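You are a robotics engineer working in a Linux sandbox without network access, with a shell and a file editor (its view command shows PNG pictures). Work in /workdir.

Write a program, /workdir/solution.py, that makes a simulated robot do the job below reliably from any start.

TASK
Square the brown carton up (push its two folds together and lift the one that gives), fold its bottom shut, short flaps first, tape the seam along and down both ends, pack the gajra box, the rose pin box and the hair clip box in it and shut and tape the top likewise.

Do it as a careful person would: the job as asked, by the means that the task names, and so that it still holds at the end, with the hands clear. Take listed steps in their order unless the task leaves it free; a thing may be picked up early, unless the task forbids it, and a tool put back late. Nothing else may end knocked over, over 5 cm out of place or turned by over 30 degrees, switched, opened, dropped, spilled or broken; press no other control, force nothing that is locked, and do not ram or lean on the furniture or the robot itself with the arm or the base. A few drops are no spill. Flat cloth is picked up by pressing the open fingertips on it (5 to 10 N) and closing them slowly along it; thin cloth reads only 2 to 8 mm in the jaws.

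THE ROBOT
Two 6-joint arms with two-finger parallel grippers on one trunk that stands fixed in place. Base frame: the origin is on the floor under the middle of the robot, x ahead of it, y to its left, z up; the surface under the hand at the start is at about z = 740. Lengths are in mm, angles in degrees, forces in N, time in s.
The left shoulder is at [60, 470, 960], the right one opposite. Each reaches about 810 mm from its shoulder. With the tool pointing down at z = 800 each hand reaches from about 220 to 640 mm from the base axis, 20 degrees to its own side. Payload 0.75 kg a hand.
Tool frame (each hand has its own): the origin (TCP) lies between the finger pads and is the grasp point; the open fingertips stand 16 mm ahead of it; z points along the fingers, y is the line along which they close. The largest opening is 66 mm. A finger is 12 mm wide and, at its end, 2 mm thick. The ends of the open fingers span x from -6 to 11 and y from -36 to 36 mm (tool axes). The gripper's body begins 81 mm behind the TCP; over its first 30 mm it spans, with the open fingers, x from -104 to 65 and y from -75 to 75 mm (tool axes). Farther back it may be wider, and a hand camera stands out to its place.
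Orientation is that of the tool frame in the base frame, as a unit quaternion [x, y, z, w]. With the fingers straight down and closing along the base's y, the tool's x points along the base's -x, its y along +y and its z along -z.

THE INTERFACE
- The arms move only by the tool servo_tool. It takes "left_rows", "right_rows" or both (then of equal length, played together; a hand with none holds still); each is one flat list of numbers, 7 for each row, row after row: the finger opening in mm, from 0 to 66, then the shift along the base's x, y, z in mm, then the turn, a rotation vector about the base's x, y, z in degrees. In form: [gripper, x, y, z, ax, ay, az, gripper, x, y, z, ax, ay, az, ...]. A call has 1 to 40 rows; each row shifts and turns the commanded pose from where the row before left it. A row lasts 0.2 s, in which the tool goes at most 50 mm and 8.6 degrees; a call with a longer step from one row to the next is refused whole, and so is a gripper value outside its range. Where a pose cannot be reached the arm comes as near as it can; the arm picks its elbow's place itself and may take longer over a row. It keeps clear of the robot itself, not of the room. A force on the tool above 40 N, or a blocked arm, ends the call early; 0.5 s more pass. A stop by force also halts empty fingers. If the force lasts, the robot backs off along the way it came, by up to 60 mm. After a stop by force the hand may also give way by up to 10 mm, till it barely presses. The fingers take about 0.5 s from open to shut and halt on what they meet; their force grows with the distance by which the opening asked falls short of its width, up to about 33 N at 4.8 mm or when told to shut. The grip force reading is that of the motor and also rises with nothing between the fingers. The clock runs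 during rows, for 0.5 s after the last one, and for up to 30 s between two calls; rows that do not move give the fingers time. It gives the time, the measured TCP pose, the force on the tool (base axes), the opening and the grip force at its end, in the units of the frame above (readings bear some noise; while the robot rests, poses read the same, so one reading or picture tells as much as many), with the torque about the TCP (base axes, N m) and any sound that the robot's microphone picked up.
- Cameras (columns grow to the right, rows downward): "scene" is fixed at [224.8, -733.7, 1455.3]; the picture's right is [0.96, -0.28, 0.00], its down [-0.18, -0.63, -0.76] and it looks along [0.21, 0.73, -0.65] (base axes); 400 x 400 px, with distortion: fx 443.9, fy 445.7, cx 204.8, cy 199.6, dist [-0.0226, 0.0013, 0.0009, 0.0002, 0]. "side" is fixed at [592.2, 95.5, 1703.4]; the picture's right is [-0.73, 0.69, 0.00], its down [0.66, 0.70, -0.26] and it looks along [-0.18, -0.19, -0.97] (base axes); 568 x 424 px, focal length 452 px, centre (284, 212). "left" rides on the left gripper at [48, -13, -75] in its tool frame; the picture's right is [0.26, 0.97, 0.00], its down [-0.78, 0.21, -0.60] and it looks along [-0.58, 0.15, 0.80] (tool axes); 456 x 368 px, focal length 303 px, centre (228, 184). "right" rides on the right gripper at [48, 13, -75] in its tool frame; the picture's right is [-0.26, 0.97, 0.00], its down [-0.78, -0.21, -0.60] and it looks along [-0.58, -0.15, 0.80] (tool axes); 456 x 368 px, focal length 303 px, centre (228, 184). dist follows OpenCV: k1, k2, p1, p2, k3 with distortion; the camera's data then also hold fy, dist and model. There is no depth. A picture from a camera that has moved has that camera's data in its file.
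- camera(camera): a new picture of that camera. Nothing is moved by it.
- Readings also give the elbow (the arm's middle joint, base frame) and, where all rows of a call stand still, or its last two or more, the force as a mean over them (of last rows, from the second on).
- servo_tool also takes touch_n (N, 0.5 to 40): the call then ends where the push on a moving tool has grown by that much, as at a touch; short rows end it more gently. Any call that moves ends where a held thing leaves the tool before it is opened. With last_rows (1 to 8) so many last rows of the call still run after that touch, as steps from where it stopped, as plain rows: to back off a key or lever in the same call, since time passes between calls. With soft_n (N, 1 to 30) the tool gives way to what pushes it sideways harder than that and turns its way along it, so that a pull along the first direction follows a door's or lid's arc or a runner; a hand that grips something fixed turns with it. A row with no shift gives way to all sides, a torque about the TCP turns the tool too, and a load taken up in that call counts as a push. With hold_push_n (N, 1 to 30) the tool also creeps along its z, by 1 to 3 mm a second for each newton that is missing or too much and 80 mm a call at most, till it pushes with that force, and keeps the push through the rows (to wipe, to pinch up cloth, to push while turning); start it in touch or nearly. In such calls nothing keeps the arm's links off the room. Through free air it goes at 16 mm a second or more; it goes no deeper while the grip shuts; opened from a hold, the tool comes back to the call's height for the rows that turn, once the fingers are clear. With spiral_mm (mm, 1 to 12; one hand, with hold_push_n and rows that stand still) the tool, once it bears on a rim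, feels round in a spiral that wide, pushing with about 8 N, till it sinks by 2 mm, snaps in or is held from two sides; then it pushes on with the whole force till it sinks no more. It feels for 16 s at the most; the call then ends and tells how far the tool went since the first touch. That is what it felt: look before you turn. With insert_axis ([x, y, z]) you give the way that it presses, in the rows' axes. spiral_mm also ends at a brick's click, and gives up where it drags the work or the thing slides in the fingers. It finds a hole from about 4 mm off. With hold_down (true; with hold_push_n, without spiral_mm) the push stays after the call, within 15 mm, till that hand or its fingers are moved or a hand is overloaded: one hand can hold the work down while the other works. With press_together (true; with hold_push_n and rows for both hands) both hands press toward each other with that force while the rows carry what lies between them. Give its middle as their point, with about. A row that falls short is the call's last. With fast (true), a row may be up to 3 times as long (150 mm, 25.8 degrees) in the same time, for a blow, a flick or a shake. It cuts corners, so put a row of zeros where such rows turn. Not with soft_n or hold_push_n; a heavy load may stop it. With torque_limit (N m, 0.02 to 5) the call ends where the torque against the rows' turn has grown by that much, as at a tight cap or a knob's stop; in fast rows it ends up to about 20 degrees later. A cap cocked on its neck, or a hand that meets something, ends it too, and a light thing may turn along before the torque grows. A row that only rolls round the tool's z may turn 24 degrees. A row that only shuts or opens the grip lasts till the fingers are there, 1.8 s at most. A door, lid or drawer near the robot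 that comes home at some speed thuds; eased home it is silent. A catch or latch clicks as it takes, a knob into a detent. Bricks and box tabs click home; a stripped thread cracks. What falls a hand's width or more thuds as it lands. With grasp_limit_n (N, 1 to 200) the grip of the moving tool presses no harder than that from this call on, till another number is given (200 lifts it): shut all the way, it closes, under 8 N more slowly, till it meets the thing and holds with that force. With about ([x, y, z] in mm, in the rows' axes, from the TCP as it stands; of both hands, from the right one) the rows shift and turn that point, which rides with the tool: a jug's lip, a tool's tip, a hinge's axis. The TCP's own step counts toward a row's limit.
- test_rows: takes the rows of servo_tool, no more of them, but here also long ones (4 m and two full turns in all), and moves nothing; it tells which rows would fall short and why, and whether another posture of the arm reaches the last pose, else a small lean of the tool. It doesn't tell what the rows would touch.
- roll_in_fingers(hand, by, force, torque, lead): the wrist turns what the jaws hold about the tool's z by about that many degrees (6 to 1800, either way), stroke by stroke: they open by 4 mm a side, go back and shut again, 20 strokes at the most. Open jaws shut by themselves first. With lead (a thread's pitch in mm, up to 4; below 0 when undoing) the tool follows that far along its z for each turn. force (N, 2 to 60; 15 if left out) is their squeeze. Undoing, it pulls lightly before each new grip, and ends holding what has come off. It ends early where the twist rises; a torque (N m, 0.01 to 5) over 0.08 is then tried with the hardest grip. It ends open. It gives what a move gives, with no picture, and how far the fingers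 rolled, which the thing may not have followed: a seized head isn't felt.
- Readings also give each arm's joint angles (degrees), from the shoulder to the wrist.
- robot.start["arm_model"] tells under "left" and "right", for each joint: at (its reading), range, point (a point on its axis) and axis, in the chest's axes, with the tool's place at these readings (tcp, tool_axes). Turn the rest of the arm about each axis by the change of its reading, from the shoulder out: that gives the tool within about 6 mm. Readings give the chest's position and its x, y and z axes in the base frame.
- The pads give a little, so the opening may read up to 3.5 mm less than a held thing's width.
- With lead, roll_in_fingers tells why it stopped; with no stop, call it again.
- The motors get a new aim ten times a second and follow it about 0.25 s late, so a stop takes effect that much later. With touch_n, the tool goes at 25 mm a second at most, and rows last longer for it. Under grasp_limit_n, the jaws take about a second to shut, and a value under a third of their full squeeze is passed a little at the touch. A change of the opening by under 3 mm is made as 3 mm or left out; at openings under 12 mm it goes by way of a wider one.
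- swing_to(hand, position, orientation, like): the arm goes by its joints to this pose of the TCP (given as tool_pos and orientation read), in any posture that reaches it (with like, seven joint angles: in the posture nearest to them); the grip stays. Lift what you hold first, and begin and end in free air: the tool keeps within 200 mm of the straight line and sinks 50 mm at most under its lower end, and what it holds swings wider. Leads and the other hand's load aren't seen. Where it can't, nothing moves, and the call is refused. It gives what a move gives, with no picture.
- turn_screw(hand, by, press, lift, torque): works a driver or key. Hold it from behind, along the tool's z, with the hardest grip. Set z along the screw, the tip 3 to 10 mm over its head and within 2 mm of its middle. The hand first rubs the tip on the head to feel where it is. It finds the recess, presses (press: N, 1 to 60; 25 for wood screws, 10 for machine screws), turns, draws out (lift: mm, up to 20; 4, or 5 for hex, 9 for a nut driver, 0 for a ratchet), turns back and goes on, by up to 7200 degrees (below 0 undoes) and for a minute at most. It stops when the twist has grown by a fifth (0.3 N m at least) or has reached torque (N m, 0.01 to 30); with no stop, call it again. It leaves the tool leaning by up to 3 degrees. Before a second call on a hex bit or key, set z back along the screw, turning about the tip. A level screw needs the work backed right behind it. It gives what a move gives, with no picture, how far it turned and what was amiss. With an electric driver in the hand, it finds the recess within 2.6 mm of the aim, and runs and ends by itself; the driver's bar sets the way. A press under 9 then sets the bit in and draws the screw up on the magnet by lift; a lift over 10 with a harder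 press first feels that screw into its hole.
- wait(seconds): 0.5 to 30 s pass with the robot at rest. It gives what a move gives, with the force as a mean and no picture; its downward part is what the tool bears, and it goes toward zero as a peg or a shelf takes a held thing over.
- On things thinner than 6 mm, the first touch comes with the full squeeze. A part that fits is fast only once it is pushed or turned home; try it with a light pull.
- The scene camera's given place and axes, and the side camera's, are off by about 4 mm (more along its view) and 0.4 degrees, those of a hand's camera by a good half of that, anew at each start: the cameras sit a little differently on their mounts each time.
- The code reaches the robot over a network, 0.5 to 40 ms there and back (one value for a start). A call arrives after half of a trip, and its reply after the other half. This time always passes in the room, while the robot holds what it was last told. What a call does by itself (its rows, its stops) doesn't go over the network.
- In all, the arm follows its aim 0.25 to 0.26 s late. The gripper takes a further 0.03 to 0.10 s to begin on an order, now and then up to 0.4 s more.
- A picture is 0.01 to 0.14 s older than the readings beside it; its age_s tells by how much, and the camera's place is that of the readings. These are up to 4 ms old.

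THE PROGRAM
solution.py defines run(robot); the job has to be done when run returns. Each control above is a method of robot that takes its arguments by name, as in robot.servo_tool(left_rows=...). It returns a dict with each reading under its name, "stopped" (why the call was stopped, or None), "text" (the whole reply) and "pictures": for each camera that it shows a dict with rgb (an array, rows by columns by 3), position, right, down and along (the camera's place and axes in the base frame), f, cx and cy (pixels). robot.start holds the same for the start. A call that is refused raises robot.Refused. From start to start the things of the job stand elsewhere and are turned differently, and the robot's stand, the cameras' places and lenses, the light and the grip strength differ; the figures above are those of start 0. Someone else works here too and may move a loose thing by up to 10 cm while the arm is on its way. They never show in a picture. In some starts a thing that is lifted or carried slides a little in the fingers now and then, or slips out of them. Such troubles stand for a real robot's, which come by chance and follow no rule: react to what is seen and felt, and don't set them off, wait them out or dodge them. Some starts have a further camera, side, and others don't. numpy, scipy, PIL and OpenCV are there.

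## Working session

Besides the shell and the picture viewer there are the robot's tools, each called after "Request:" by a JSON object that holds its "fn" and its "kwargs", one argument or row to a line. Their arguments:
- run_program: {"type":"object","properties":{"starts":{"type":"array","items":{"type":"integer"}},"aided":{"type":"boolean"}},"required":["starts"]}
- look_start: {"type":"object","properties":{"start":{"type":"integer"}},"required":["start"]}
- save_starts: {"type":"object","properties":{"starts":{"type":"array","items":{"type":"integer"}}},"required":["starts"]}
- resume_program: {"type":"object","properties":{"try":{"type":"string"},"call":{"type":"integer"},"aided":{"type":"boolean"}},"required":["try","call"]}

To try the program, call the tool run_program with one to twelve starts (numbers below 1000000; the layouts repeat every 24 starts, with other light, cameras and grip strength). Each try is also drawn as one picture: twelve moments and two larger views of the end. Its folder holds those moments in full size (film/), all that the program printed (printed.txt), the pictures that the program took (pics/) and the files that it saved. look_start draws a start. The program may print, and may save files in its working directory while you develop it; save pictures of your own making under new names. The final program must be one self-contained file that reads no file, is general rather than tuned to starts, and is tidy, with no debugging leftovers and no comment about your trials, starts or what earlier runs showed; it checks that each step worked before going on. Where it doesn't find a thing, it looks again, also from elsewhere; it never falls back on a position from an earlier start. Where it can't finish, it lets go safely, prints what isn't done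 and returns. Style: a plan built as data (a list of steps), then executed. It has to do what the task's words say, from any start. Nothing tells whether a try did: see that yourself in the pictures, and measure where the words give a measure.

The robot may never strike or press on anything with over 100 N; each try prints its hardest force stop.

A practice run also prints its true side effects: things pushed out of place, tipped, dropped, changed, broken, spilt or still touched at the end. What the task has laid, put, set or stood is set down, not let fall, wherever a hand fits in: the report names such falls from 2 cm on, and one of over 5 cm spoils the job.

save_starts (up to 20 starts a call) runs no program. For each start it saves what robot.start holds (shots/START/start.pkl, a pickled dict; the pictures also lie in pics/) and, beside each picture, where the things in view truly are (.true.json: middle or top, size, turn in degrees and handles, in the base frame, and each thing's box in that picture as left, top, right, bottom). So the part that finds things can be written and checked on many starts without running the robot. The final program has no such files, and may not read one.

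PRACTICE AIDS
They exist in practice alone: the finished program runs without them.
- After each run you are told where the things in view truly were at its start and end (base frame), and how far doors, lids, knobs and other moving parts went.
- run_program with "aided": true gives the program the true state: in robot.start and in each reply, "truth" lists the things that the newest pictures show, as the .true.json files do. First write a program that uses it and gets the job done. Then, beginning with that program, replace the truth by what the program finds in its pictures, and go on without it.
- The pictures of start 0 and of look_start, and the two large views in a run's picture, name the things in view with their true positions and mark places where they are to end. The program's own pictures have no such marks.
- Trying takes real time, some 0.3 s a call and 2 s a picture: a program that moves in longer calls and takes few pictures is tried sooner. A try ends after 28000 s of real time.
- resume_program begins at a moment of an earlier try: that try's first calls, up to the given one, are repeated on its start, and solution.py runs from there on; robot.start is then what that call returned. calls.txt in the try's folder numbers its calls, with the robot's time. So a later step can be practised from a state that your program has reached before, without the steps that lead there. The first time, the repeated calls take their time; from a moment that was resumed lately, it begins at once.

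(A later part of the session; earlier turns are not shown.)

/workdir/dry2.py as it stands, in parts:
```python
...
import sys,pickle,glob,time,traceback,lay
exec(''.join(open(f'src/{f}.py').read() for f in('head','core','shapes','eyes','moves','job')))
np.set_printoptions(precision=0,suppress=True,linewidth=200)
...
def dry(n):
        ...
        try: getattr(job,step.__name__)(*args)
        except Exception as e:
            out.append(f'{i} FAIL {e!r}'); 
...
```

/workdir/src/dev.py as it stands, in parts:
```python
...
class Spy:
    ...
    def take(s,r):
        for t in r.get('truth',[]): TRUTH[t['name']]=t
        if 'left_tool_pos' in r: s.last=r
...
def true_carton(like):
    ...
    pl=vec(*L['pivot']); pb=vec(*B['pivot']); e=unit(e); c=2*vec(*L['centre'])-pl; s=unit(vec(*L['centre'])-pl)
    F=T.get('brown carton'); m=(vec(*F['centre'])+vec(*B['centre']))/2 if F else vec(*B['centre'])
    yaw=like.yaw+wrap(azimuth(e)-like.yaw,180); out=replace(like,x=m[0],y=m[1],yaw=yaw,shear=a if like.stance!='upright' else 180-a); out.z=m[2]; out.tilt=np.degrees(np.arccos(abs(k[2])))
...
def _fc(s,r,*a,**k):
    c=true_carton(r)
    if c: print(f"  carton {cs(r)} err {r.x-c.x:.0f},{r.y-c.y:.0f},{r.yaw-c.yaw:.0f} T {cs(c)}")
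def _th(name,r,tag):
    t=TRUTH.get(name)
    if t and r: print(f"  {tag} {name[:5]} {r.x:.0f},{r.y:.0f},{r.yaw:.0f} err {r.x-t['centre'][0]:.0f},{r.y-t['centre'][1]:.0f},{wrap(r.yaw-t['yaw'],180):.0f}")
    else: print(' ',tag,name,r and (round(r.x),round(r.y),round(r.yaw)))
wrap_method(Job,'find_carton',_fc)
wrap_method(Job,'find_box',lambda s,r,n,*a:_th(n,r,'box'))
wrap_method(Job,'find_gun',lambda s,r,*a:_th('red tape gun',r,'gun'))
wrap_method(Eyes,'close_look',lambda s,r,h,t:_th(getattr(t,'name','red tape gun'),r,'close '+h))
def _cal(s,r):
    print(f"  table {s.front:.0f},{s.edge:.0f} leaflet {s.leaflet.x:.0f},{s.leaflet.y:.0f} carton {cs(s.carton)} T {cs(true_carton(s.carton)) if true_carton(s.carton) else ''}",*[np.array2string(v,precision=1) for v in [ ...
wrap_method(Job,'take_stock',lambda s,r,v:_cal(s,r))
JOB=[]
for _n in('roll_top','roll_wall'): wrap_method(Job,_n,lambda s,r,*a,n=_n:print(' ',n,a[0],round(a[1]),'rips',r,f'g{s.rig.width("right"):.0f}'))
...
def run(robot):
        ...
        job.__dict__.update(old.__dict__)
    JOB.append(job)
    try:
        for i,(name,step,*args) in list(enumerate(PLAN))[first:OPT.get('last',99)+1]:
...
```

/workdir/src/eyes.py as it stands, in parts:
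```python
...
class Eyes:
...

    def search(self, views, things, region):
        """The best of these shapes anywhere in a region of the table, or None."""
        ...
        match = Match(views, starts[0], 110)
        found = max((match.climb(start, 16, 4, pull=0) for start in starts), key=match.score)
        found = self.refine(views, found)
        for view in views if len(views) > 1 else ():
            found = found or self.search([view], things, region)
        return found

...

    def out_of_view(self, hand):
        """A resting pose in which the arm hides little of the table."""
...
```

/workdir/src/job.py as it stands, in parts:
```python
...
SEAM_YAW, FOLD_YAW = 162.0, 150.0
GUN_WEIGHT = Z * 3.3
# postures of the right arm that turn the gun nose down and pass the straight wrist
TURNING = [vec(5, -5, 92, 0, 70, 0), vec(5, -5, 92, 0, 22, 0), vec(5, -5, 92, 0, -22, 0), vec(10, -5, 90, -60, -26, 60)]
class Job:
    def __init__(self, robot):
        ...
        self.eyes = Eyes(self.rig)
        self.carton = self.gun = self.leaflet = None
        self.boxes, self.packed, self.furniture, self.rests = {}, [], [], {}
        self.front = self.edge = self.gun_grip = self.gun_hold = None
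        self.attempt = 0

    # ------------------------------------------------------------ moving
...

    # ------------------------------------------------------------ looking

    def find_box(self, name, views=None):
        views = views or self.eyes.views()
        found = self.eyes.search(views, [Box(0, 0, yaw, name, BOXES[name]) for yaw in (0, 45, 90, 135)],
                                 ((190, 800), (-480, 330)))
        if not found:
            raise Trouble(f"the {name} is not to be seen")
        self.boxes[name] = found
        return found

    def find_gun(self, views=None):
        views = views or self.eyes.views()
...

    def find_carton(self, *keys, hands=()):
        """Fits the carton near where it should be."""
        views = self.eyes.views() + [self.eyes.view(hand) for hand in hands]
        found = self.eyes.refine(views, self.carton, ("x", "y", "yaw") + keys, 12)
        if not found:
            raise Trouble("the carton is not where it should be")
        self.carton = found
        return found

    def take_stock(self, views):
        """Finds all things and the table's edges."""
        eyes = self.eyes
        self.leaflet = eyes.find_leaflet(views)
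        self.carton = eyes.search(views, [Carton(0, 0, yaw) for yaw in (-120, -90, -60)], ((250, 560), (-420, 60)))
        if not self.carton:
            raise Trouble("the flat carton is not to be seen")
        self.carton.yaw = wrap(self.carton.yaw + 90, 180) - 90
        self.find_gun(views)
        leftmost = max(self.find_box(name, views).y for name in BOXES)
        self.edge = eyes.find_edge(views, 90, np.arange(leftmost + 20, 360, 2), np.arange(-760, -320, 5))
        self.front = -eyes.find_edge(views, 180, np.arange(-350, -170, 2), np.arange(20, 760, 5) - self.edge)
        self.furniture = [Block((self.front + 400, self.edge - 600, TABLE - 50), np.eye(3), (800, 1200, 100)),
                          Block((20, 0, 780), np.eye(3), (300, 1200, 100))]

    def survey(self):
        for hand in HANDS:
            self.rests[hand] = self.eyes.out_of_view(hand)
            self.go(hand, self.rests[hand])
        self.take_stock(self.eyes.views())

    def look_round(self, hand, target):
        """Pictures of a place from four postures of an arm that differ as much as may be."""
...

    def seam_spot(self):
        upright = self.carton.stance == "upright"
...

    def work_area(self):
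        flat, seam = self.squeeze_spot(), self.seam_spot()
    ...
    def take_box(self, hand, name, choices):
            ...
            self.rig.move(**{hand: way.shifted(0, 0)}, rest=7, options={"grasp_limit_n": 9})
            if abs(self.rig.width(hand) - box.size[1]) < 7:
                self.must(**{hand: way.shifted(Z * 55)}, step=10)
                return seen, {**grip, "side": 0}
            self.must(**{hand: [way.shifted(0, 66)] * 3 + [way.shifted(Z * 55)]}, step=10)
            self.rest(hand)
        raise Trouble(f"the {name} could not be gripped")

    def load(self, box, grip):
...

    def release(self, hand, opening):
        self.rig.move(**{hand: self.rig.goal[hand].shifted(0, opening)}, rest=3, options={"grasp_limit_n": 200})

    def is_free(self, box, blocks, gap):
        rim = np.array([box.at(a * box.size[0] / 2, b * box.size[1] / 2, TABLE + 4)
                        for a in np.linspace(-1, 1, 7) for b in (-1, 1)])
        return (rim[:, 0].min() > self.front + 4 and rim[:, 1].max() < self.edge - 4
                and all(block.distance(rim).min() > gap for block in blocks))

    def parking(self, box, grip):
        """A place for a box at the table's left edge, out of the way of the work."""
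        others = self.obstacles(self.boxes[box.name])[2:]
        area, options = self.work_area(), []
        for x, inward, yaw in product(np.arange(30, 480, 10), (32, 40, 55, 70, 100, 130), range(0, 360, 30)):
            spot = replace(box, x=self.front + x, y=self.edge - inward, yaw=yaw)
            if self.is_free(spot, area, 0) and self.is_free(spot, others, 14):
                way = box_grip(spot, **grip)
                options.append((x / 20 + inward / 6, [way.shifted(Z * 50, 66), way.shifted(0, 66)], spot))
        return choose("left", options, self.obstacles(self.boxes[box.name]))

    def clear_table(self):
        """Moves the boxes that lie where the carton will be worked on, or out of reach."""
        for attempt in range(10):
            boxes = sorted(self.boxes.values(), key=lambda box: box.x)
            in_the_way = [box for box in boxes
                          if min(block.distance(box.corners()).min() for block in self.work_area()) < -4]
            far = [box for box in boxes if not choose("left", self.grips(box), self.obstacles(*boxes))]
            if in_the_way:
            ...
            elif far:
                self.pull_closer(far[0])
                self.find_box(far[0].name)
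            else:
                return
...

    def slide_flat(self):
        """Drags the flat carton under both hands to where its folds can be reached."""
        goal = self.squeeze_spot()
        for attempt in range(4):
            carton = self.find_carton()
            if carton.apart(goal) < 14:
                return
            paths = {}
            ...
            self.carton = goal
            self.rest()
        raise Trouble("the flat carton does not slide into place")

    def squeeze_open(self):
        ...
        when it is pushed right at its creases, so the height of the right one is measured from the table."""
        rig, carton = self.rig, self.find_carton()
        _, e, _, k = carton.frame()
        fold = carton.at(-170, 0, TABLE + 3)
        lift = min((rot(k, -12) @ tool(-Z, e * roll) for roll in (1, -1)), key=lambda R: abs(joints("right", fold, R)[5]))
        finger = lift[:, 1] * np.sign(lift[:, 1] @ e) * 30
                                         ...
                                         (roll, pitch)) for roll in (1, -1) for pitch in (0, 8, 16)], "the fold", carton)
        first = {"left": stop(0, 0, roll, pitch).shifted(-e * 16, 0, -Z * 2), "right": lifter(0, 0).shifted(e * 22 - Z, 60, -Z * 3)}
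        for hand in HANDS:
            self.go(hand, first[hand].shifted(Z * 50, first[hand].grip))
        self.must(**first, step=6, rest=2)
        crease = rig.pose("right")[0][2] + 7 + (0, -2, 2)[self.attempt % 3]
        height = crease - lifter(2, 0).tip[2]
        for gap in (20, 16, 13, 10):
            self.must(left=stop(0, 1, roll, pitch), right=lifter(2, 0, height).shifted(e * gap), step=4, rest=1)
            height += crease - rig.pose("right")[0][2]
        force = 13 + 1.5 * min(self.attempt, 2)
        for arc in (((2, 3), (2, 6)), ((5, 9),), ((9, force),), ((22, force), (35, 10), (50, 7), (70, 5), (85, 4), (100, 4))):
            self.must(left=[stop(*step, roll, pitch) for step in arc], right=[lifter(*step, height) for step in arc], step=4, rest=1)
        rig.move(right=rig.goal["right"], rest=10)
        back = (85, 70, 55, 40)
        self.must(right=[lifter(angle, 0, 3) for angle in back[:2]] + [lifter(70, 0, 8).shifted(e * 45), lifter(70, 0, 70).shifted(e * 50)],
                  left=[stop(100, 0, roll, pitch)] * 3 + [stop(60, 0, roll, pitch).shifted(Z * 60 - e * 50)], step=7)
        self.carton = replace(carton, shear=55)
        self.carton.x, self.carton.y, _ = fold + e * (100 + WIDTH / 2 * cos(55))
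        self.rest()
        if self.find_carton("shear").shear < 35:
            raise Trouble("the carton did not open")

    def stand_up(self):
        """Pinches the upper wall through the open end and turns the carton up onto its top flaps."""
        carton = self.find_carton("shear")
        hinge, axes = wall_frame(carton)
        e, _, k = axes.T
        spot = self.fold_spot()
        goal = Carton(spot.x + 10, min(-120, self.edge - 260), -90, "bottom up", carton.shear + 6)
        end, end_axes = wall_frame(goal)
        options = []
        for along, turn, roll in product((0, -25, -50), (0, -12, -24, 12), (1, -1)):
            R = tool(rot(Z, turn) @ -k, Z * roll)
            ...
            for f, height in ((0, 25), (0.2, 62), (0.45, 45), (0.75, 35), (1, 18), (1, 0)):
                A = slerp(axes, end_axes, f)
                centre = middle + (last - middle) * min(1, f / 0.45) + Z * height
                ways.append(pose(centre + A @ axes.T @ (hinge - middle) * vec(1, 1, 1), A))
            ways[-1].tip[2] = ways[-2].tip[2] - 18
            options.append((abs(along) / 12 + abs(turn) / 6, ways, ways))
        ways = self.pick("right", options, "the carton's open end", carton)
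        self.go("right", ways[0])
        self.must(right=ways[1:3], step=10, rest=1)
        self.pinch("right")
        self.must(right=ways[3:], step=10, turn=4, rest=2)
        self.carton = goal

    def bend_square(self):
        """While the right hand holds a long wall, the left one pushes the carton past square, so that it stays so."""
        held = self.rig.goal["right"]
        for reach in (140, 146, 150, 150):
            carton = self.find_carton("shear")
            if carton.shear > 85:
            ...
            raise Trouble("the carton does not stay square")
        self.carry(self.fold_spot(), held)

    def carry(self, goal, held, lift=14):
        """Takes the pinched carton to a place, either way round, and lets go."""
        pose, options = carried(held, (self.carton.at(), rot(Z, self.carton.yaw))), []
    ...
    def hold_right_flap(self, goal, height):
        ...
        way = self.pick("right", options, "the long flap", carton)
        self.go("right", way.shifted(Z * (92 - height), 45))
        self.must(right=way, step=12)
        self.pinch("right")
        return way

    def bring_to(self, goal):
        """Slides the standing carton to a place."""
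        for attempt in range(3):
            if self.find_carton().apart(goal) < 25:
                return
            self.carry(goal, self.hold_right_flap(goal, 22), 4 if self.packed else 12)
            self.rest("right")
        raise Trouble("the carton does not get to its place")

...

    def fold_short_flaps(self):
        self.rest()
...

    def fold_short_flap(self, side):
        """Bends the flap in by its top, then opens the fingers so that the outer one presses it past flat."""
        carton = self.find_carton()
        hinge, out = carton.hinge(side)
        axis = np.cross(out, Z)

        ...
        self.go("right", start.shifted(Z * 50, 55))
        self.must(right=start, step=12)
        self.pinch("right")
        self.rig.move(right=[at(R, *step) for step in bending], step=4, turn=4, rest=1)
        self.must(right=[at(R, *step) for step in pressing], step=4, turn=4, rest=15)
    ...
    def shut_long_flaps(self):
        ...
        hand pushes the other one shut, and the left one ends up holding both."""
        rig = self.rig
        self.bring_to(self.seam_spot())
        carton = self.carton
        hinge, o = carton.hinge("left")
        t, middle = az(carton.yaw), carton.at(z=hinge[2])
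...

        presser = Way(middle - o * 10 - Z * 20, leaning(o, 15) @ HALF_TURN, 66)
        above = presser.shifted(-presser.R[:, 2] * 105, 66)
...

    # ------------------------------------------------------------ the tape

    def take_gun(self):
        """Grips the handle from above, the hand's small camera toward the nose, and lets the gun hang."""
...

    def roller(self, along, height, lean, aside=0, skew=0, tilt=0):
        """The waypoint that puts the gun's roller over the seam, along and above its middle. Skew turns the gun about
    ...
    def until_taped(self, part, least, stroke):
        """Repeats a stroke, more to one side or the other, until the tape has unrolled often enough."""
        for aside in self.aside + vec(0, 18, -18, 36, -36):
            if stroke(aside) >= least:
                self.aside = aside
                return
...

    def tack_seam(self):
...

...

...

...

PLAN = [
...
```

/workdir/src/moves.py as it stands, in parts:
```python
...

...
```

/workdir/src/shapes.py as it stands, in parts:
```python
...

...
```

View /workdir/v/a.png

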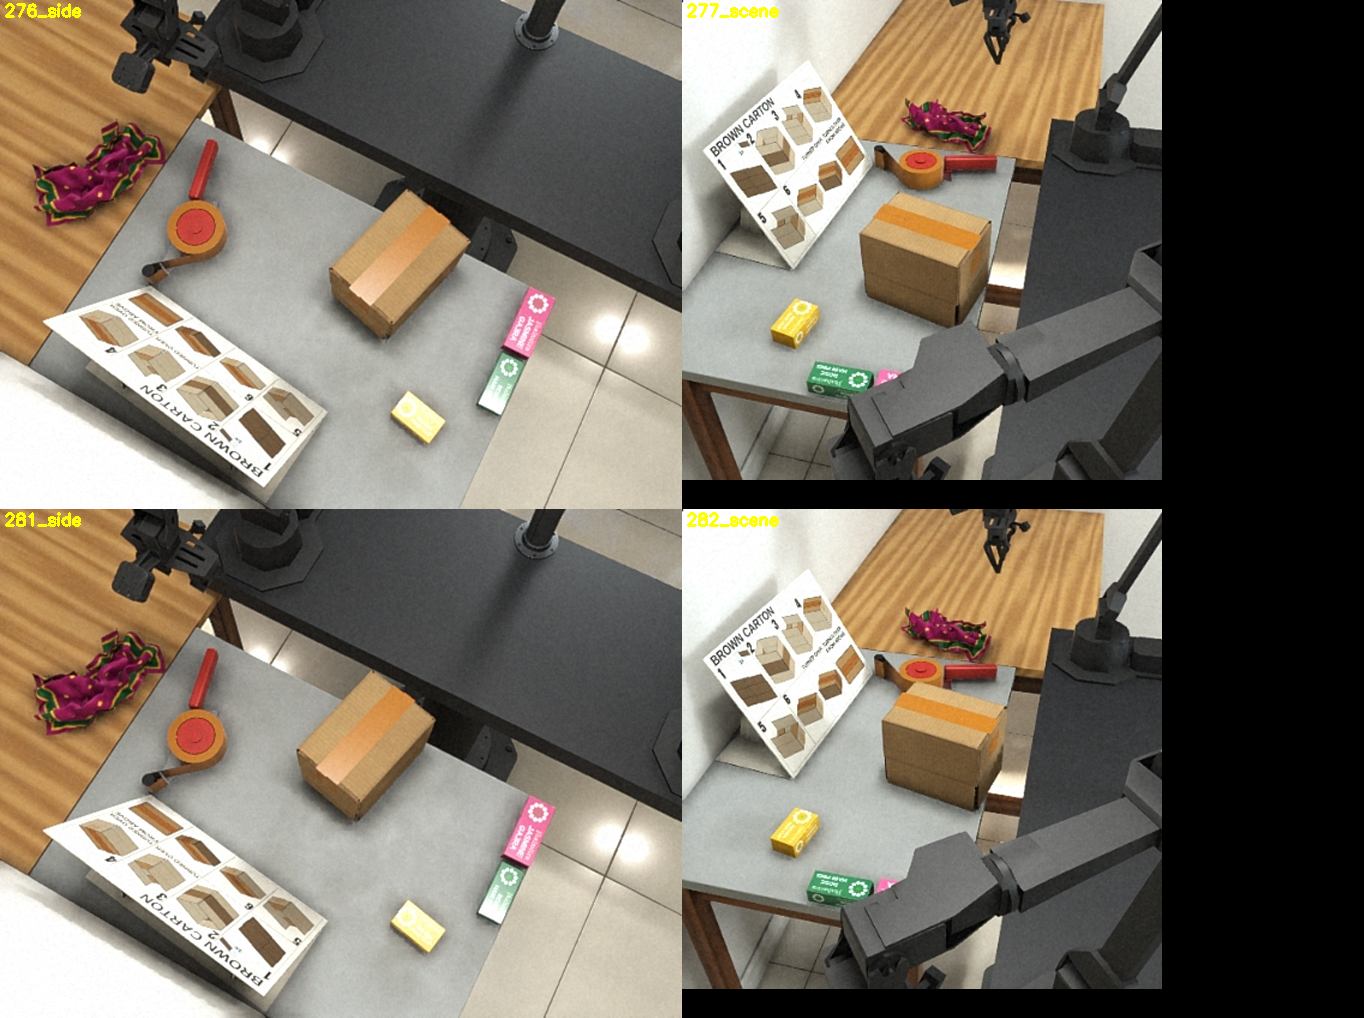

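```bash
cd /workdir && mkdir -p bak/s96 && cp src/*.py bak/s96/ && cat > e32.py <<'EOF'
from ed import *
# ---- state
sub(J,'''        self.front = self.edge = self.gun_grip = self.gun_hold = None
        self.attempt = 0
''','''        self.front = self.edge = self.gun_home = self.gun_hold = self.doubted = None
        self.held, self.taped = {}, set()
        self.attempt = self.aside = 0
''')
# ---- looking
cut(J,'    def find_box(self','    def find_gun(self','''    def find_box(self, name, views=None):
        views = views or self.eyes.views()
        size = self.boxes[name].size if name in self.boxes else BOXES[name]
        found = self.eyes.search(views, [Box(0, 0, yaw, name, size) for yaw in (0, 45, 90, 135)], ((190, 800), (-600, 330)))
        if not found:
            raise Trouble(f"the {name} is not to be seen")
        self.boxes[name] = found
        return found

''')
cut(J,'    def find_carton(self','    def take_stock(self','''    def find_carton(self, *keys, hands=()):
        """Fits the carton near where it should be, or else anywhere on the table."""
        views, keys = self.eyes.views() + [self.eyes.view(hand) for hand in hands], ("x", "y", "yaw") + keys
        found = self.eyes.refine(views, self.carton, keys, 12)
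        if not found or found.apart(self.carton) > 40:
            guesses = [replace(self.carton, x=0, y=0, yaw=self.carton.yaw + turn) for turn in (0, -35, 35)]
            found = self.eyes.search(views, guesses, CARTON_AREA, keys)
        if not found:
            raise Trouble("the carton is not to be seen")
        self.carton = found
        return found

    def find_flaps(self, *hands):
        """Sees how far the long flaps are folded in."""
        views = self.eyes.views() + [self.eyes.view(hand) for hand in hands]
        match = Match(views, self.carton, 110)
        guesses = [replace(self.carton, left=left, right=right) for left, right in product((0, 45, 90), repeat=2)]
        self.carton = max((match.climb(guess, 8, 2) for guess in guesses), key=match.score)
        self.carton = match.climb(self.carton, 8, keys=("x", "y", "yaw", "left", "right"))
        return self.carton

    def confirm(self, thing):
        """Makes sure that nobody has moved a thing while the hands were on their way to it."""
        if not (self.doubted and self.doubted.apart(thing) < 6) and self.eyes.has_moved(thing):
            self.doubted = replace(thing)
            raise Trouble("something has been moved")

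''')
sub(J,"for yaw in (-120, -90, -60)], ((250, 560), (-420, 60)))","for yaw in (-120, -90, -60)], CARTON_AREA)")
sub(J,"GUN_WEIGHT = Z * 3.3\n","CARTON_AREA = ((230, 600), (-450, 130))\nGUN_WEIGHT = Z * 3.3\n")
sub(E,'def search(self, views, things, region):','def search(self, views, things, region, keys=("x", "y", "yaw")):')
sub(E,'''        found = max((match.climb(start, 16, 4, pull=0) for start in starts), key=match.score)
        found = self.refine(views, found)
        for view in views if len(views) > 1 else ():
            found = found or self.search([view], things, region)
''','''        found = max((match.climb(start, 16, 4, keys, pull=0) for start in starts), key=match.score)
        found = self.refine(views, found, keys)
        for view in views if len(views) > 1 else ():
            found = found or self.search([view], things, region, keys)
''')
sub(E,'''    def out_of_view(self, hand):''','''    def has_moved(self, thing):
        match = Match(self.views(), thing, 100)
        share, area = match.share(thing)
        return area > 1200 and (share < 0.5 or match.climb(thing, 8, 2, pull=2).apart(thing) > 15)

    def out_of_view(self, hand):''')
# ---- letting go
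sub(J,'''    # ------------------------------------------------------------ looking
''','''    def release(self, hand, opening):
        self.held.pop(hand, None)
        self.rig.move(**{hand: self.rig.goal[hand].shifted(0, opening)}, rest=3, options={"grasp_limit_n": 200})

    def withdraw(self, hand):
        """Takes a hand away from whatever it touches, and puts back what it carries."""
        rig, load = self.rig, self.held.get(hand)
        if np.linalg.norm(rig.pose(hand)[0] - self.rests[hand].tip) < 30 and not load:
            return self.release(hand, 66)
        if load and rig.width(hand) > 12:
            rig.shift(hand, Z * np.clip(965 - rig.goal[hand].tip[2], 40, 200), step=12)
            self.put_gun() if load[0] is self.gun else self.put_box(hand, *load)
        else:
            self.release(hand, min(rig.width(hand) + 25, 66))
            self.back_off(hand, 80)
            rig.shift(hand, Z * 30, step=15)
        self.rest(hand)

    def let_go(self):
        for hand in ("right", "left", "right", "left"):
            try:
                self.withdraw(hand)
            except (Trouble, self.rig.robot.Refused) as trouble:
                print(f"The {hand} hand did not get clear: {trouble}.")

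    # ------------------------------------------------------------ looking
''')
cut(J,'''    def release(self, hand, opening):
        self.rig.move''','    def is_free(self','')
sub(J,'''        self.carton = self.gun = self.leaflet = None
        self.boxes, self.packed, self.furniture, self.rests = {}, [], [], {}
''','''        self.rests = {hand: self.eyes.out_of_view(hand) for hand in HANDS}
        self.carton = self.gun = self.leaflet = None
        self.boxes, self.packed, self.furniture = {}, [], []
''')
sub(J,'''        for hand in HANDS:
            self.rests[hand] = self.eyes.out_of_view(hand)
            self.go(hand, self.rests[hand])
''','''        self.rest()
''')
sub(J,'''            if abs(self.rig.width(hand) - box.size[1]) < 7:
                self.must(**{hand: way.shifted(Z * 55)}, step=10)
                return seen, {**grip, "side": 0}
''','''            if abs(self.rig.width(hand) - box.size[1]) < 7:
                self.held[hand] = (seen, {**grip, "side": 0})
                self.must(**{hand: way.shifted(Z * 55)}, step=10)
                return self.held[hand]
            if abs(self.rig.width(hand) - box.size[2]) < 7:
                self.boxes[name] = replace(box, size=box.size[[0, 2, 1]])
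''')
sub(J,'''        for attempt in range(10):
            boxes = sorted(self.boxes.values(), key=lambda box: box.x)
''','''        if self.carton.shear > 35:
            return
        for attempt in range(10):
            views = self.eyes.views()
            boxes = sorted((self.find_box(name, views) for name in BOXES), key=lambda box: box.x)
''')
sub(J,'''                self.pull_closer(far[0])
                self.find_box(far[0].name)
''','''                self.pull_closer(far[0])
''')
# ---- spots
cut(J,'    def seam_spot(self):','    def work_area(self):','''    def square_spot(self):
        return Carton(self.fold_spot().x + 10, min(-120, self.edge - 260), -90, "bottom up", self.carton.shear + 6)

    def seam_spot(self):
        x = min(max(376 if self.packed else 350, self.front + 108), self.leaflet.x - 172)
        return Carton(x, min(-25, self.edge - 185), SEAM_YAW - max(x - 365, 0) / 8, "bottom up", 90)

''')
# ---- squaring
sub(J,'''    def slide_flat(self):
        """Drags the flat carton under both hands to where its folds can be reached."""
        goal = self.squeeze_spot()
        for attempt in range(4):
            carton = self.find_carton()
            if carton.apart(goal) < 14:
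''','''    def find_stance(self):
        """Sees whether the empty carton lies flat, lies open or stands."""
        guesses = [Carton(0, 0, yaw, "lying", shear) for yaw in (-115, -90, -65) for shear in (2, 50)]
        if self.carton.stance != "lying":
            guesses += [replace(self.carton, x=0, y=0, yaw=self.carton.yaw + turn) for turn in (0, 60, 120)]
        found = self.eyes.search(self.eyes.views(), guesses, CARTON_AREA, ("x", "y", "yaw", "shear"))
        if not found:
            raise Trouble("the carton is not to be seen")
        self.carton = found if found.shear > 10 else replace(found, shear=2)

    def slide_flat(self):
        """Drags the flat carton under both hands to where its folds can be reached."""
        goal = self.squeeze_spot()
        for attempt in range(4):
            carton = self.find_carton()
            if carton.apart(goal) < 14 or carton.shear > 10:
''')
cut(J,'''        rig, carton = self.rig, self.find_carton()
        _, e, _, k = carton.frame()''','        lift = min(','''        rig, carton = self.rig, self.carton
        if carton.shear > 35:
            return
        _, e, _, k = carton.frame()
        fold = carton.at(-(LENGTH + WIDTH * cos(carton.shear)) / 2, 0, TABLE + 3)
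''')
cut(J,'        first = {"left": stop(0, 0, roll, pitch)','        self.carton = replace(carton, shear=55)','''        first = {"left": stop(0, 0, roll, pitch).shifted(-e * 16, 0, -Z * 2),
                 "right": lifter(carton.shear - 2, 0).shifted(e * 22 - Z, 60, -Z * 3)}
        for hand in HANDS:
            self.go(hand, first[hand].shifted(Z * 50, first[hand].grip))
        self.confirm(carton)
        self.must(**first, step=6, rest=2)
        height, force = 0, 13 + 1.5 * min(self.attempt, 2)
        if carton.shear < 10:
            crease = rig.pose("right")[0][2] + 7 + (0, -2, 2)[self.attempt % 3]
            height = crease - lifter(2, 0).tip[2]
            for gap in (20, 16, 13, 10):
                self.must(left=stop(0, 1, roll, pitch), right=lifter(2, 0, height).shifted(e * gap), step=4, rest=1)
                height += crease - rig.pose("right")[0][2]
        for arc in (((2, 3), (2, 6)), ((5, 9),), ((9, force),), ((22, force), (35, 10), (50, 7), (70, 5), (85, 4), (100, 4))):
            arc = [(max(angle, carton.shear), push) for angle, push in arc]
            self.must(left=[stop(*step, roll, pitch) for step in arc], right=[lifter(*step, height) for step in arc],
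                      step=4, rest=1)
        rig.move(right=rig.goal["right"], rest=10)
        self.must(right=[lifter(85, 0, 3), lifter(70, 0, 3), lifter(70, 0, 8).shifted(e * 45), lifter(70, 0, 70).shifted(e * 50)],
                  left=[stop(100, 0, roll, pitch)] * 3 + [stop(60, 0, roll, pitch).shifted(Z * 60 - e * 50)], step=7)
''')
sub(J,'''        carton = self.find_carton("shear")
        hinge, axes = wall_frame(carton)
        e, _, k = axes.T
        spot = self.fold_spot()
        goal = Carton(spot.x + 10, min(-120, self.edge - 260), -90, "bottom up", carton.shear + 6)
        end, end_axes = wall_frame(goal)
        options = []
''','''        carton, goal, options = self.carton, self.square_spot(), []
        if carton.stance != "lying":
            return
        hinge, axes = wall_frame(carton)
        e, _, k = axes.T
''')
sub(J,"A = slerp(axes, end_axes, f)","A = slerp(axes, wall_frame(goal)[1], f)")
sub(J," @ (hinge - middle) * vec(1, 1, 1), A))\n            ways[-1].tip[2] = ways[-2].tip[2] - 18\n"," @ (hinge - middle), A))\n")
sub(J,'''        self.go("right", ways[0])
        self.must(right=ways[1:3], step=10, rest=1)
        self.pinch("right")
        self.must(right=ways[3:], step=10, turn=4, rest=2)
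        self.carton = goal
''','''        self.go("right", ways[0])
        self.confirm(carton)
        self.must(right=ways[1:3], step=10, rest=1)
        self.pinch("right")
        self.carton = goal
        self.must(right=ways[3:], step=10, turn=4, rest=2)
''')
sub(J,'''        held = self.rig.goal["right"]
        for reach in (140, 146, 150, 150):
''','''        if self.rig.width("right") > 12:
            if abs(self.carton.shear - 90) < 8:
                return
            self.carry(self.square_spot(), self.hold_right_flap(self.square_spot(), -6))
            self.rest("right")
            self.hold_right_flap(self.find_carton("shear"), -6)
        held = self.rig.goal["right"]
        for reach in (140, 146, 150, 150):
''')
sub(J,'''        self.carry(self.fold_spot(), held)

''','''        self.carry(self.fold_spot(), held)
        self.rest("right")

''')
sub(J,'''        self.go("right", way.shifted(Z * (92 - height), 45))
        self.must(right=way, step=12)
''','''        self.go("right", way.shifted(Z * (92 - height), 45))
        self.confirm(carton)
        self.must(right=way, step=12)
''')
sub(J,'''        for attempt in range(3):
            if self.find_carton().apart(goal) < 25:
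                return
''','''        for attempt in range(3):
            carton = self.find_carton()
            if carton.apart(goal) < 25:
                carton.yaw = goal.yaw + wrap(carton.yaw - goal.yaw, 180)
                return
''')
# ---- flaps
cut(J,'    def fold_short_flaps(self):','        hinge, out = carton.hinge(side)','''    def fold_short_flap(self, side):
        """Bends the flap in by its top, then opens the fingers so that the outer one presses it past flat."""
        self.bring_to(self.pack_spot() if self.packed else self.fold_spot())
        carton = self.carton
''')
sub(J,'''        self.must(right=start, step=12)
        self.pinch("right")
''','''        self.confirm(carton)
        self.must(right=start, step=12)
        self.rig.grip("right", 0) if self.attempt > 1 else self.pinch("right")
''')
sub(J,'''        rig = self.rig
        self.bring_to(self.seam_spot())
        carton = self.carton
''','''        rig, fresh = self.rig, self.carton.right < 25
        if fresh:
            self.bring_to(self.seam_spot())
        carton = self.carton if fresh else self.find_flaps()
''')
cut(J,'        presser = Way(middle - o * 10','    # ------------------------------------------------------------ the tape','''        def bend_both():
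            presser = Way(middle - o * 10 - Z * 20, leaning(o, 15) @ HALF_TURN, 66)
            above = presser.shifted(-presser.R[:, 2] * 105, 66)
            self.go("right", above)
            self.go("left", side(carton.left, 44, 68))
            self.confirm(carton)
            self.must(right=presser, left=side(carton.left, 44), step=10, rest=1)
            if abs(carton.left) > 15:
                self.must(left=[side(angle, 24) for angle in np.linspace(carton.left, 0, 5)], step=5, turn=4)
            self.pinch("left")
            carton.left = 15
            self.must(left=[side(angle) for angle in (0, 10, 20, 30, 40, 52)], step=5, turn=4, rest=1)
            self.must(right=[above, pusher(0, 0, 30).shifted(Z * 50), pusher(0, 0, 25)], step=15)
            self.must(right=[pusher(0), pusher(0, 6), pusher(20, 8), pusher(35, 9)],
                      left=[side(52), side(52, force=7), side(52, force=8)], step=6)
            carton.right = 45
            self.must(right=[pusher(45, 9), pusher(60, 10), pusher(78, 11), pusher(93, 12)],
                      left=[side(38, force=force) for force in (8, 7, 5, 3)], step=6, turn=4, rest=2)
            self.must(left=[side(46), side(54)], step=5, turn=4, rest=8)
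            rig.move(left=side(50, 22, force=0), rest=2)
            self.must(left=[side(48, 22, 70, 0).shifted(Z * up) for up in (6, 56)], step=14)

        if fresh:
            bend_both()
        else:
            self.go("right", pusher(93, 0, 75).shifted(-o * 12, 66))
            self.must(right=[pusher(93, 0, 30).shifted(-o * 12), pusher(93, 12)], step=6, rest=2)
            self.go("left", straddle(90, 50, 0))
        self.must(left=[straddle(90, 50, 0), straddle(58, 50, 0)], step=14)
        self.must(left=[straddle(54, 26, 2), straddle(43, 14, 4), straddle(32, 3, 6), straddle(17, -3, 9),
                        straddle(0, -2, 13), straddle(0, 0, 15)], step=6, rest=2)
        self.must(right=[pusher(93, 0, 40).shifted(-o * 20), pusher(93, 0, 90).shifted(-o * 130)], step=15)
        self.carton = replace(carton, near=90, far=90, left=90, right=90)
        self.rest("right")
        seen = self.find_flaps()
        if min(seen.left, seen.right) < 50:
            self.carton.right = 45
            raise Trouble("a long flap is still open")
        self.carton = replace(seen, left=90, right=90)
        self.find_carton()

''')
# ---- the gun
cut(J,'    def take_gun(self):','    def roller(self','''    def grip_gun(self):
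        """Grips the handle from above, the hand's small camera toward the nose."""
        gun = self.find_gun()
        way = gun_grip(gun)
        self.go("right", way.shifted(Z * 70, 55))
        self.confirm(gun)
        self.must(right=way, step=10, rest=1)
        self.rig.grip("right", 0, 5)
        if not 14 < self.rig.width("right") < 28:
            raise Trouble("the fingers did not get the gun's handle")
        self.gun_home, self.held["right"] = self.gun_home or gun, (gun,)
        return way

    def take_gun(self):
        """Lifts the gun and turns it until it hangs nose down."""
        self.must(right=self.grip_gun().shifted(Z * 160, push=GUN_WEIGHT), step=12)
        self.glide("right", TURNING[:2], 0, GUN_WEIGHT)
        self.rig.swing("right", TURNING[2], GUN_WEIGHT)
        self.glide("right", TURNING[3:], 0, GUN_WEIGHT)
        if self.rig.width("right") < 12:
            raise Trouble("the gun has slipped out")

    def put_gun(self):
        way = gun_grip(self.gun_home)
        above = way.shifted(Z * 160)
        if self.rig.q["right"][4] < 0:
            self.glide("right", TURNING[:1:-1], 0, GUN_WEIGHT)
            self.rig.swing("right", TURNING[1], GUN_WEIGHT)
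            self.glide("right", [TURNING[0], joints("right", above.tip, above.R)], 0, GUN_WEIGHT)
        self.must(right=[way.shifted(Z * 25, 0, GUN_WEIGHT), way.shifted(0, 0)], step=8, rest=2)
        self.release("right", 55)
        self.back_off("right", 80)
        self.rest("right")

''')
sub(M,'''def gun_axes(t, lean):''','''def gun_grip(gun):
    """The fingertips' pose for holding the lying gun by its handle."""
    tip, R = gun.at(-43, -18, TABLE + 3), rot(Z, gun.yaw) @ DOWN @ HALF_TURN
    roll = joints("right", tip, R)[5]
    return Way(tip, R @ rot(Z, np.clip(roll, -167, 167) - roll), 55)


def gun_axes(t, lean):''')
sub(J,'''        for aside in self.aside + vec(0, 18, -18, 36, -36):
            if stroke(aside) >= least:
                self.aside = aside
                return
        raise Trouble(f"the tape does not stick to the {part}")
''','''        for aside in self.aside + vec(0, 18, -18, 36, -36):
            if part not in self.taped and stroke(aside) >= least:
                self.aside, self.taped = aside, self.taped | {part}
        if part not in self.taped:
            raise Trouble(f"the tape does not stick to the {part}")
''')
cut(J,'    def end_taping(self):','    # ------------------------------------------------------------ turning over','''    def end_taping(self):
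        if "right" in self.held:
            self.must(left=self.rig.goal["left"].shifted(Z * 60 + self.carton.hinge("left")[1] * 30), step=12)
            self.put_gun()
            self.rest("left")
        for attempt in range(3):
            if self.find_gun().apart(self.gun_home) < 36:
                return
            self.must(right=self.grip_gun().shifted(Z * 25, 0, GUN_WEIGHT), step=8)
            self.put_gun()
        raise Trouble("the gun does not get back to its place")

''')
sub(J,'''        for hand in HANDS:
            self.go(hand, paths[hand][0])
        self.must(**{hand: path[1] for hand, path in paths.items()}, step=4, rest=3)
        self.must(**{hand: path[2:-1] for hand, path in paths.items()}, step=8, turn=5, rest=2)
''','''        for hand in HANDS:
            self.go(hand, paths[hand][0])
        self.confirm(carton)
        self.must(**{hand: path[1] for hand, path in paths.items()}, step=4, rest=3)
        self.must(**{hand: path[2:-1] for hand, path in paths.items()}, step=8, turn=5, rest=2)
''')
sub(J,'''        self.carton = Carton(goal.x, carton.y, carton.yaw, "upright", 90)
''','''        self.carton, self.taped = Carton(goal.x, carton.y, carton.yaw, "upright", 90), set()
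''')
sub(J,'''        self.go("right", ways[0], [self.boxes[name]], self.load(box, grip))
''','''        self.go("right", ways[0], [self.boxes[name]], self.load(box, grip))
        self.confirm(carton)
''')
sub(S,'''    ROLLER = vec(141.5, -50.5, 0)
    MIDDLE = TABLE + 29
''','')
s=open(J).read(); open(J,'w').write(s[:s.index('\n\nPLAN = [')])
open('src/main.py','w').write('''

# ---------------------------------------------------------------- the plan

# Each stage is a list of steps. After trouble its stage begins again; steps that are done already do nothing.
PLAN = [
    ("find the things", [(Job.survey,), (Job.calibrate,)]),
    ("square the carton up", [(Job.find_stance,), (Job.clear_table,), (Job.slide_flat,), (Job.squeeze_open,),
                              (Job.stand_up,), (Job.bend_square,)]),
    ("fold the bottom's near flap", [(Job.fold_short_flap, "near")]),
    ("fold the bottom's far flap", [(Job.fold_short_flap, "far")]),
    ("shut and tape the bottom", [(Job.shut_long_flaps,), (Job.tack_seam,), (Job.tape_seam,)]),
    ("put the tape gun back", [(Job.end_taping,)]),
    ("turn the carton over", [(Job.push_aside,), (Job.turn_over,)]),
    ("make room for the hand", [(Job.open_flap,)]),
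    ("pack the gajra box", [(Job.hand_over, "gajra box"), (Job.pack, "gajra box", -1)]),
    ("pack the hair clip box", [(Job.hand_over, "hair clip box"), (Job.pack, "hair clip box", 1)]),
    ("pack the rose pin box", [(Job.hand_over, "rose pin box"), (Job.pack, "rose pin box", 0)]),
    ("fold the top's near flap", [(Job.fold_short_flap, "near")]),
    ("fold the top's far flap", [(Job.fold_short_flap, "far")]),
    ("raise the long flap again", [(Job.raise_flap,)]),
    ("shut and tape the top", [(Job.shut_long_flaps,), (Job.tack_seam,), (Job.tape_seam,)]),
    ("put the tape gun back", [(Job.end_taping,)]),
]
ATTEMPTS = 5


def execute(job, name, steps):
    """Returns whether the stage got done."""
    for attempt in range(ATTEMPTS):
        job.attempt = attempt
        try:
            for action, *arguments in steps:
                action(job, *arguments)
            return True
        except (Trouble, job.rig.robot.Refused) as trouble:
            print(f"Trying to {name}: {trouble}.")
            job.let_go()
    return False


def run(robot):
    job = Job(robot)
    for done, (name, steps) in enumerate(PLAN):
        if not execute(job, name, steps):
            print("Not done: " + "; ".join(name for name, _ in PLAN[done:]) + ".")
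            return
    print("The carton is packed and taped shut.")
''')
# ---- dev
cut(D,'    JOB.append(job)\n','    except Exception as e:','''    JOB.append(job); i=-1; LAST=OPT.get('last',99)
    class Done(Exception): pass
    def snap(i): SNAPS.append((i,spy.last['time_s'],spy.n,zlib.compress(pickle.dumps((flat(job),TRUTH)))))
    skip=[first]
    def logged(i,action):
        def f(job,*a):
            if i<skip[0]: return
            skip[0]=0; snap(i)
            if i>LAST: raise Done
            print(f'== {i} {action.__name__} {" ".join(str(x)[:5] for x in a)} {status(job)}')
            try: action(job,*a)
            except (Trouble,spy.Refused) as e:
                tb=traceback.extract_tb(e.__traceback__); print('!! TROUBLE',[f'{t.name}:{t.lineno}' for t in tb][1:][-4:])
                spy.camera(camera=job.eyes.fixed[-1]); print('  ',status(job))
                if OPT.get('plain'): raise RuntimeError(str(e))
                raise
        return f
    try:
        for name,steps in PLAN:
            mine=[]
            for action,*a in steps: i+=1; mine.append((logged(i,action),*a))
            if not execute(job,name,mine): print('!! GAVE UP',name); break
        else: snap(i+1); print('== END',status(job))
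    except Done: print('== PAUSE',status(job))
''')
sub(D,"for t in r.get('truth',[]): TRUTH[t['name']]=t","for t in r.get('truth',[]): TRUTH[t['name']]=t; t['n']=s.n")
sub(D,"m=(vec(*F['centre'])+vec(*B['centre']))/2 if F else vec(*B['centre'])","m=(vec(*F['centre'])+vec(*B['centre']))/2 if F and F.get('n')==B.get('n') else vec(*B['centre'])-(vec(*L['centre'])-pl)")
sub(D,"wrap_method(Job,'find_carton',_fc)","""wrap_method(Job,'find_carton',_fc)
wrap_method(Job,'find_flaps',_fc)
wrap_method(Job,'find_stance',lambda s,r:_fc(s,s.carton))
def _hm(s,thing):
    match=Match(s.views(),thing,100); share,area=match.share(thing); d=match.climb(thing,8,2,pull=2).apart(thing)
    if share<.8 or d>6: print(f'  moved? {type(thing).__name__} share {share:.2f} area {area:.0f} d {d:.0f}')
    return area>1200 and (share<0.5 or d>15)
Eyes.has_moved=_hm""")
sub(D,'''    if c: print(f"  carton {cs(r)} err {r.x-c.x:.0f},{r.y-c.y:.0f},{r.yaw-c.yaw:.0f} T {cs(c)}")''','''    if c and (OPT.get('all') or r.apart(c)>8 or abs(r.shear-c.shear)>6 or max(abs(r.left-c.left),abs(r.right-c.right))>15): print(f"  carton {cs(r)} err {r.x-c.x:.0f},{r.y-c.y:.0f},{r.yaw-c.yaw:.0f} T {cs(c)}")''')
sub(D,'''    if t and r: print(''','''    if t and r and not OPT.get('all') and np.hypot(r.x-t['centre'][0],r.y-t['centre'][1])+abs(wrap(r.yaw-t['yaw'],180))<7: return
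    if t and r: print(''')
sub('b.py',"'moves','job'))","'moves','job','main'))")
EOF
python3 e32.py && ./b.py && cat dry2.py
```

```text
#!/usr/bin/env python3
"""dry2.py [layouts...] [last=N]: kinematic dry run of the plan with perfect vision"""
import sys,pickle,glob,time,traceback,lay
exec(''.join(open(f'src/{f}.py').read() for f in('head','core','shapes','eyes','moves','job')))
np.set_printoptions(precision=0,suppress=True,linewidth=200)
TAB={0:(208,224,602,-186),1:(250,175,652,-228),2:(255,270,637,-227),3:(208,224,602,-180),4:(208,220,566,-183),5:(255,118,651,-280),6:(252,271,642,-135),7:(255,272,619,-130),8:(208,224,596,-180),9:(250,224,622,-145),10:(254,273,650,-125),11:(255,221,638,-153),12:(255,272,649,-130),13:(250,266,650,-120),14:(206,224,538,-96),15:(254,271,635,-196),16:(208,273,598,-135),17:(303,219,678,-230),18:(250,220,616,-110),19:(253,270,597,-108),20:(255,268,637,-135),21:(250,267,622,-60),22:(206,222,606,-183),23:(255,272,656,-155)}
OPT={k:eval(v) for k,v in(a.split('=') for a in sys.argv[1:] if '=' in a)}
NOTE=[]; V=OPT.get('v',0)
class Bot:
    def __init__(s,d): s.start=pickle.load(open(f'shots/{d}/start.pkl','rb'))
class DryRig(Rig):
    held=3.5
    def pose(s,h): return (s.goal[h].tip,s.goal[h].R) if h in s.goal else Rig.pose(s,h)
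    def angles(s,h): return s.q[h] if h in s.q else Rig.angles(s,h)
    def width(s,h): return max(s.goal[h].grip,s.held)
    def force(s,h): return -s.goal[h].push
    def move(s,step=30,turn=6,rest=0,free=False,options=None,**paths):
        for h,ws in paths.items():
            ws=ws if isinstance(ws,list) else [ws]; m=margin(h,[s.goal[h]]+ws,s.q[h]); q0=s.q[h]
            for w in s.subdivide({h:ws},step,turn): s.command(h,w[h]); last=w[h]
            s.goal[h]=last
            if not free: s.lastmove=last.tip
            fr=[f for f in traceback.extract_stack() if f.name not in('must','move','go','glide','rest','shift','grip','pinch','release','back_off','roll')][-1]
            if m<OPT.get('m',0): NOTE.append(f'{fr.name}:{h[0]}{"~" if free else ""}{m:.0f}'+(f' {q0}->{s.q[h]}' if V else ''))
            c=clearance(ws,JOB.obstacles(JOB.carton,*JOB.boxes.values(),JOB.gun)[1:],66)
            if c<0: NOTE.append(f'{fr.name}:{h[0]} hits {c:.0f}')
        return True
    def swing(s,h,q,push=0): s.q[h]=q; s.goal[h]=Way(*chain(h,q)[:2],s.goal[h].grip)
_route=route
def route(hand,first,last,blocks,opening,load=None):
    st=_route(hand,first,last,blocks,opening,load); c=clearance([Way(*chain(hand,q)[:2]) for q in joint_path(hand,st)],blocks,opening,load)
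    if c<0: NOTE.append(f'{[f for f in traceback.extract_stack() if f.name not in("route","go","rest")][-1].name}:{hand[0]} route {c:.0f}')
    return st
class DryJob(Job):
    def find_box(s,n,*a): s.rig.held=BOXES[n][1]; return s.boxes[n]
    def find_gun(s,*a): s.rig.held=21; return s.gun
    def pinch(s,h): s.rig.held=3.5; Job.pinch(s,h)
    def find_carton(s,*k,**ch):
        if s.carton.stance=='lying' and s.carton.shear==55: s.carton.shear=OPT.get('sh',48)
        return s.carton
    def roll_top(s,st,aside=0): Job.roll_top(s,st,aside); return 9
    def roll_wall(s,end,aside): Job.roll_wall(s,end,aside); return 9
    def calibrate(s):
        near = sorted(s.boxes.values(), key=lambda box: box.x)[:2]
        targets = {"left": (near[0].at() + near[1].at() + s.carton.at(-120)) / 3, "right": s.carton.at(-30)}
        for h in HANDS: s.look_round(h,targets[h])
    def pull_closer(s,b):
        Job.pull_closer(s,b); NOTE.append('pull'); b.x,b.y,_=s.rig.lastmove
def dry(n):
    global JOB
    T=lay.layout(n); job=JOB=DryJob(Bot(n)); job.rig=job.eyes.rig=DryRig(job.rig.robot); job.rig.reading=dict(job.rig.reading,heard='rip '*12)
    job.eyes.close_look=lambda h,t:t; job.eyes.views=lambda:[]; job.eyes.view=lambda c:None; job.eyes.sight_along=lambda c:(lambda n:replace(n,swing=OPT.get('sw',0)*(n.z>c.hinge('left')[0][2]+44),aside=3.3*OPT.get('sw',0)*(n.z>c.hinge('left')[0][2]+44)))
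    job.front,job.edge,lx,ly=TAB[n]; job.leaflet=Leaflet(lx,ly,0)
    for b in BOXES: job.boxes[b]=Box(*T[b]['centre'][:2],T[b]['yaw'],b,BOXES[b])
    g=T.get('red tape gun'); job.gun=Gun(*g['centre'][:2],g['yaw']) if g else Gun(job.front+200,job.edge-690,2)
    t=T['brown carton left wall']; u=np.cross(Z,-vec(*t['axis'])); c=vec(*t['pivot'])-u*30; job.carton=Carton(c[0],c[1],wrap(azimuth(u)+90,180)-90)
    job.furniture=[Block((job.front+400,job.edge-600,TABLE-50),np.eye(3),(800,1200,100)),Block((20,0,780),np.eye(3),(300,1200,100))]
    for h in HANDS: job.rests[h]=job.eyes.out_of_view(h); job.go(h,job.rests[h])
    t0=time.time(); out=[]
    for i,(name,step,*args) in list(enumerate(PLAN))[1:OPT.get('last',99)+1]:
        NOTE.clear(); t1=time.time()
        try: getattr(job,step.__name__)(*args)
        except Exception as e:
            out.append(f'{i} FAIL {e!r}'); 
            if not isinstance(e,Trouble): traceback.print_exc()
            break
        if time.time()-t1>8: NOTE.append(f'{time.time()-t1:.0f}s')
        if NOTE and i>=OPT.get('first',0): out.append(f'{i} '+', '.join(NOTE))
    print(f'L{n} ({time.time()-t0:.0f}s)',' | '.join(out),flush=True)
if __name__=='__main__':
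    from multiprocessing import Pool
    Pool(2).map(dry,[int(a) for a in sys.argv[1:] if '=' not in a] or range(24),1)
```

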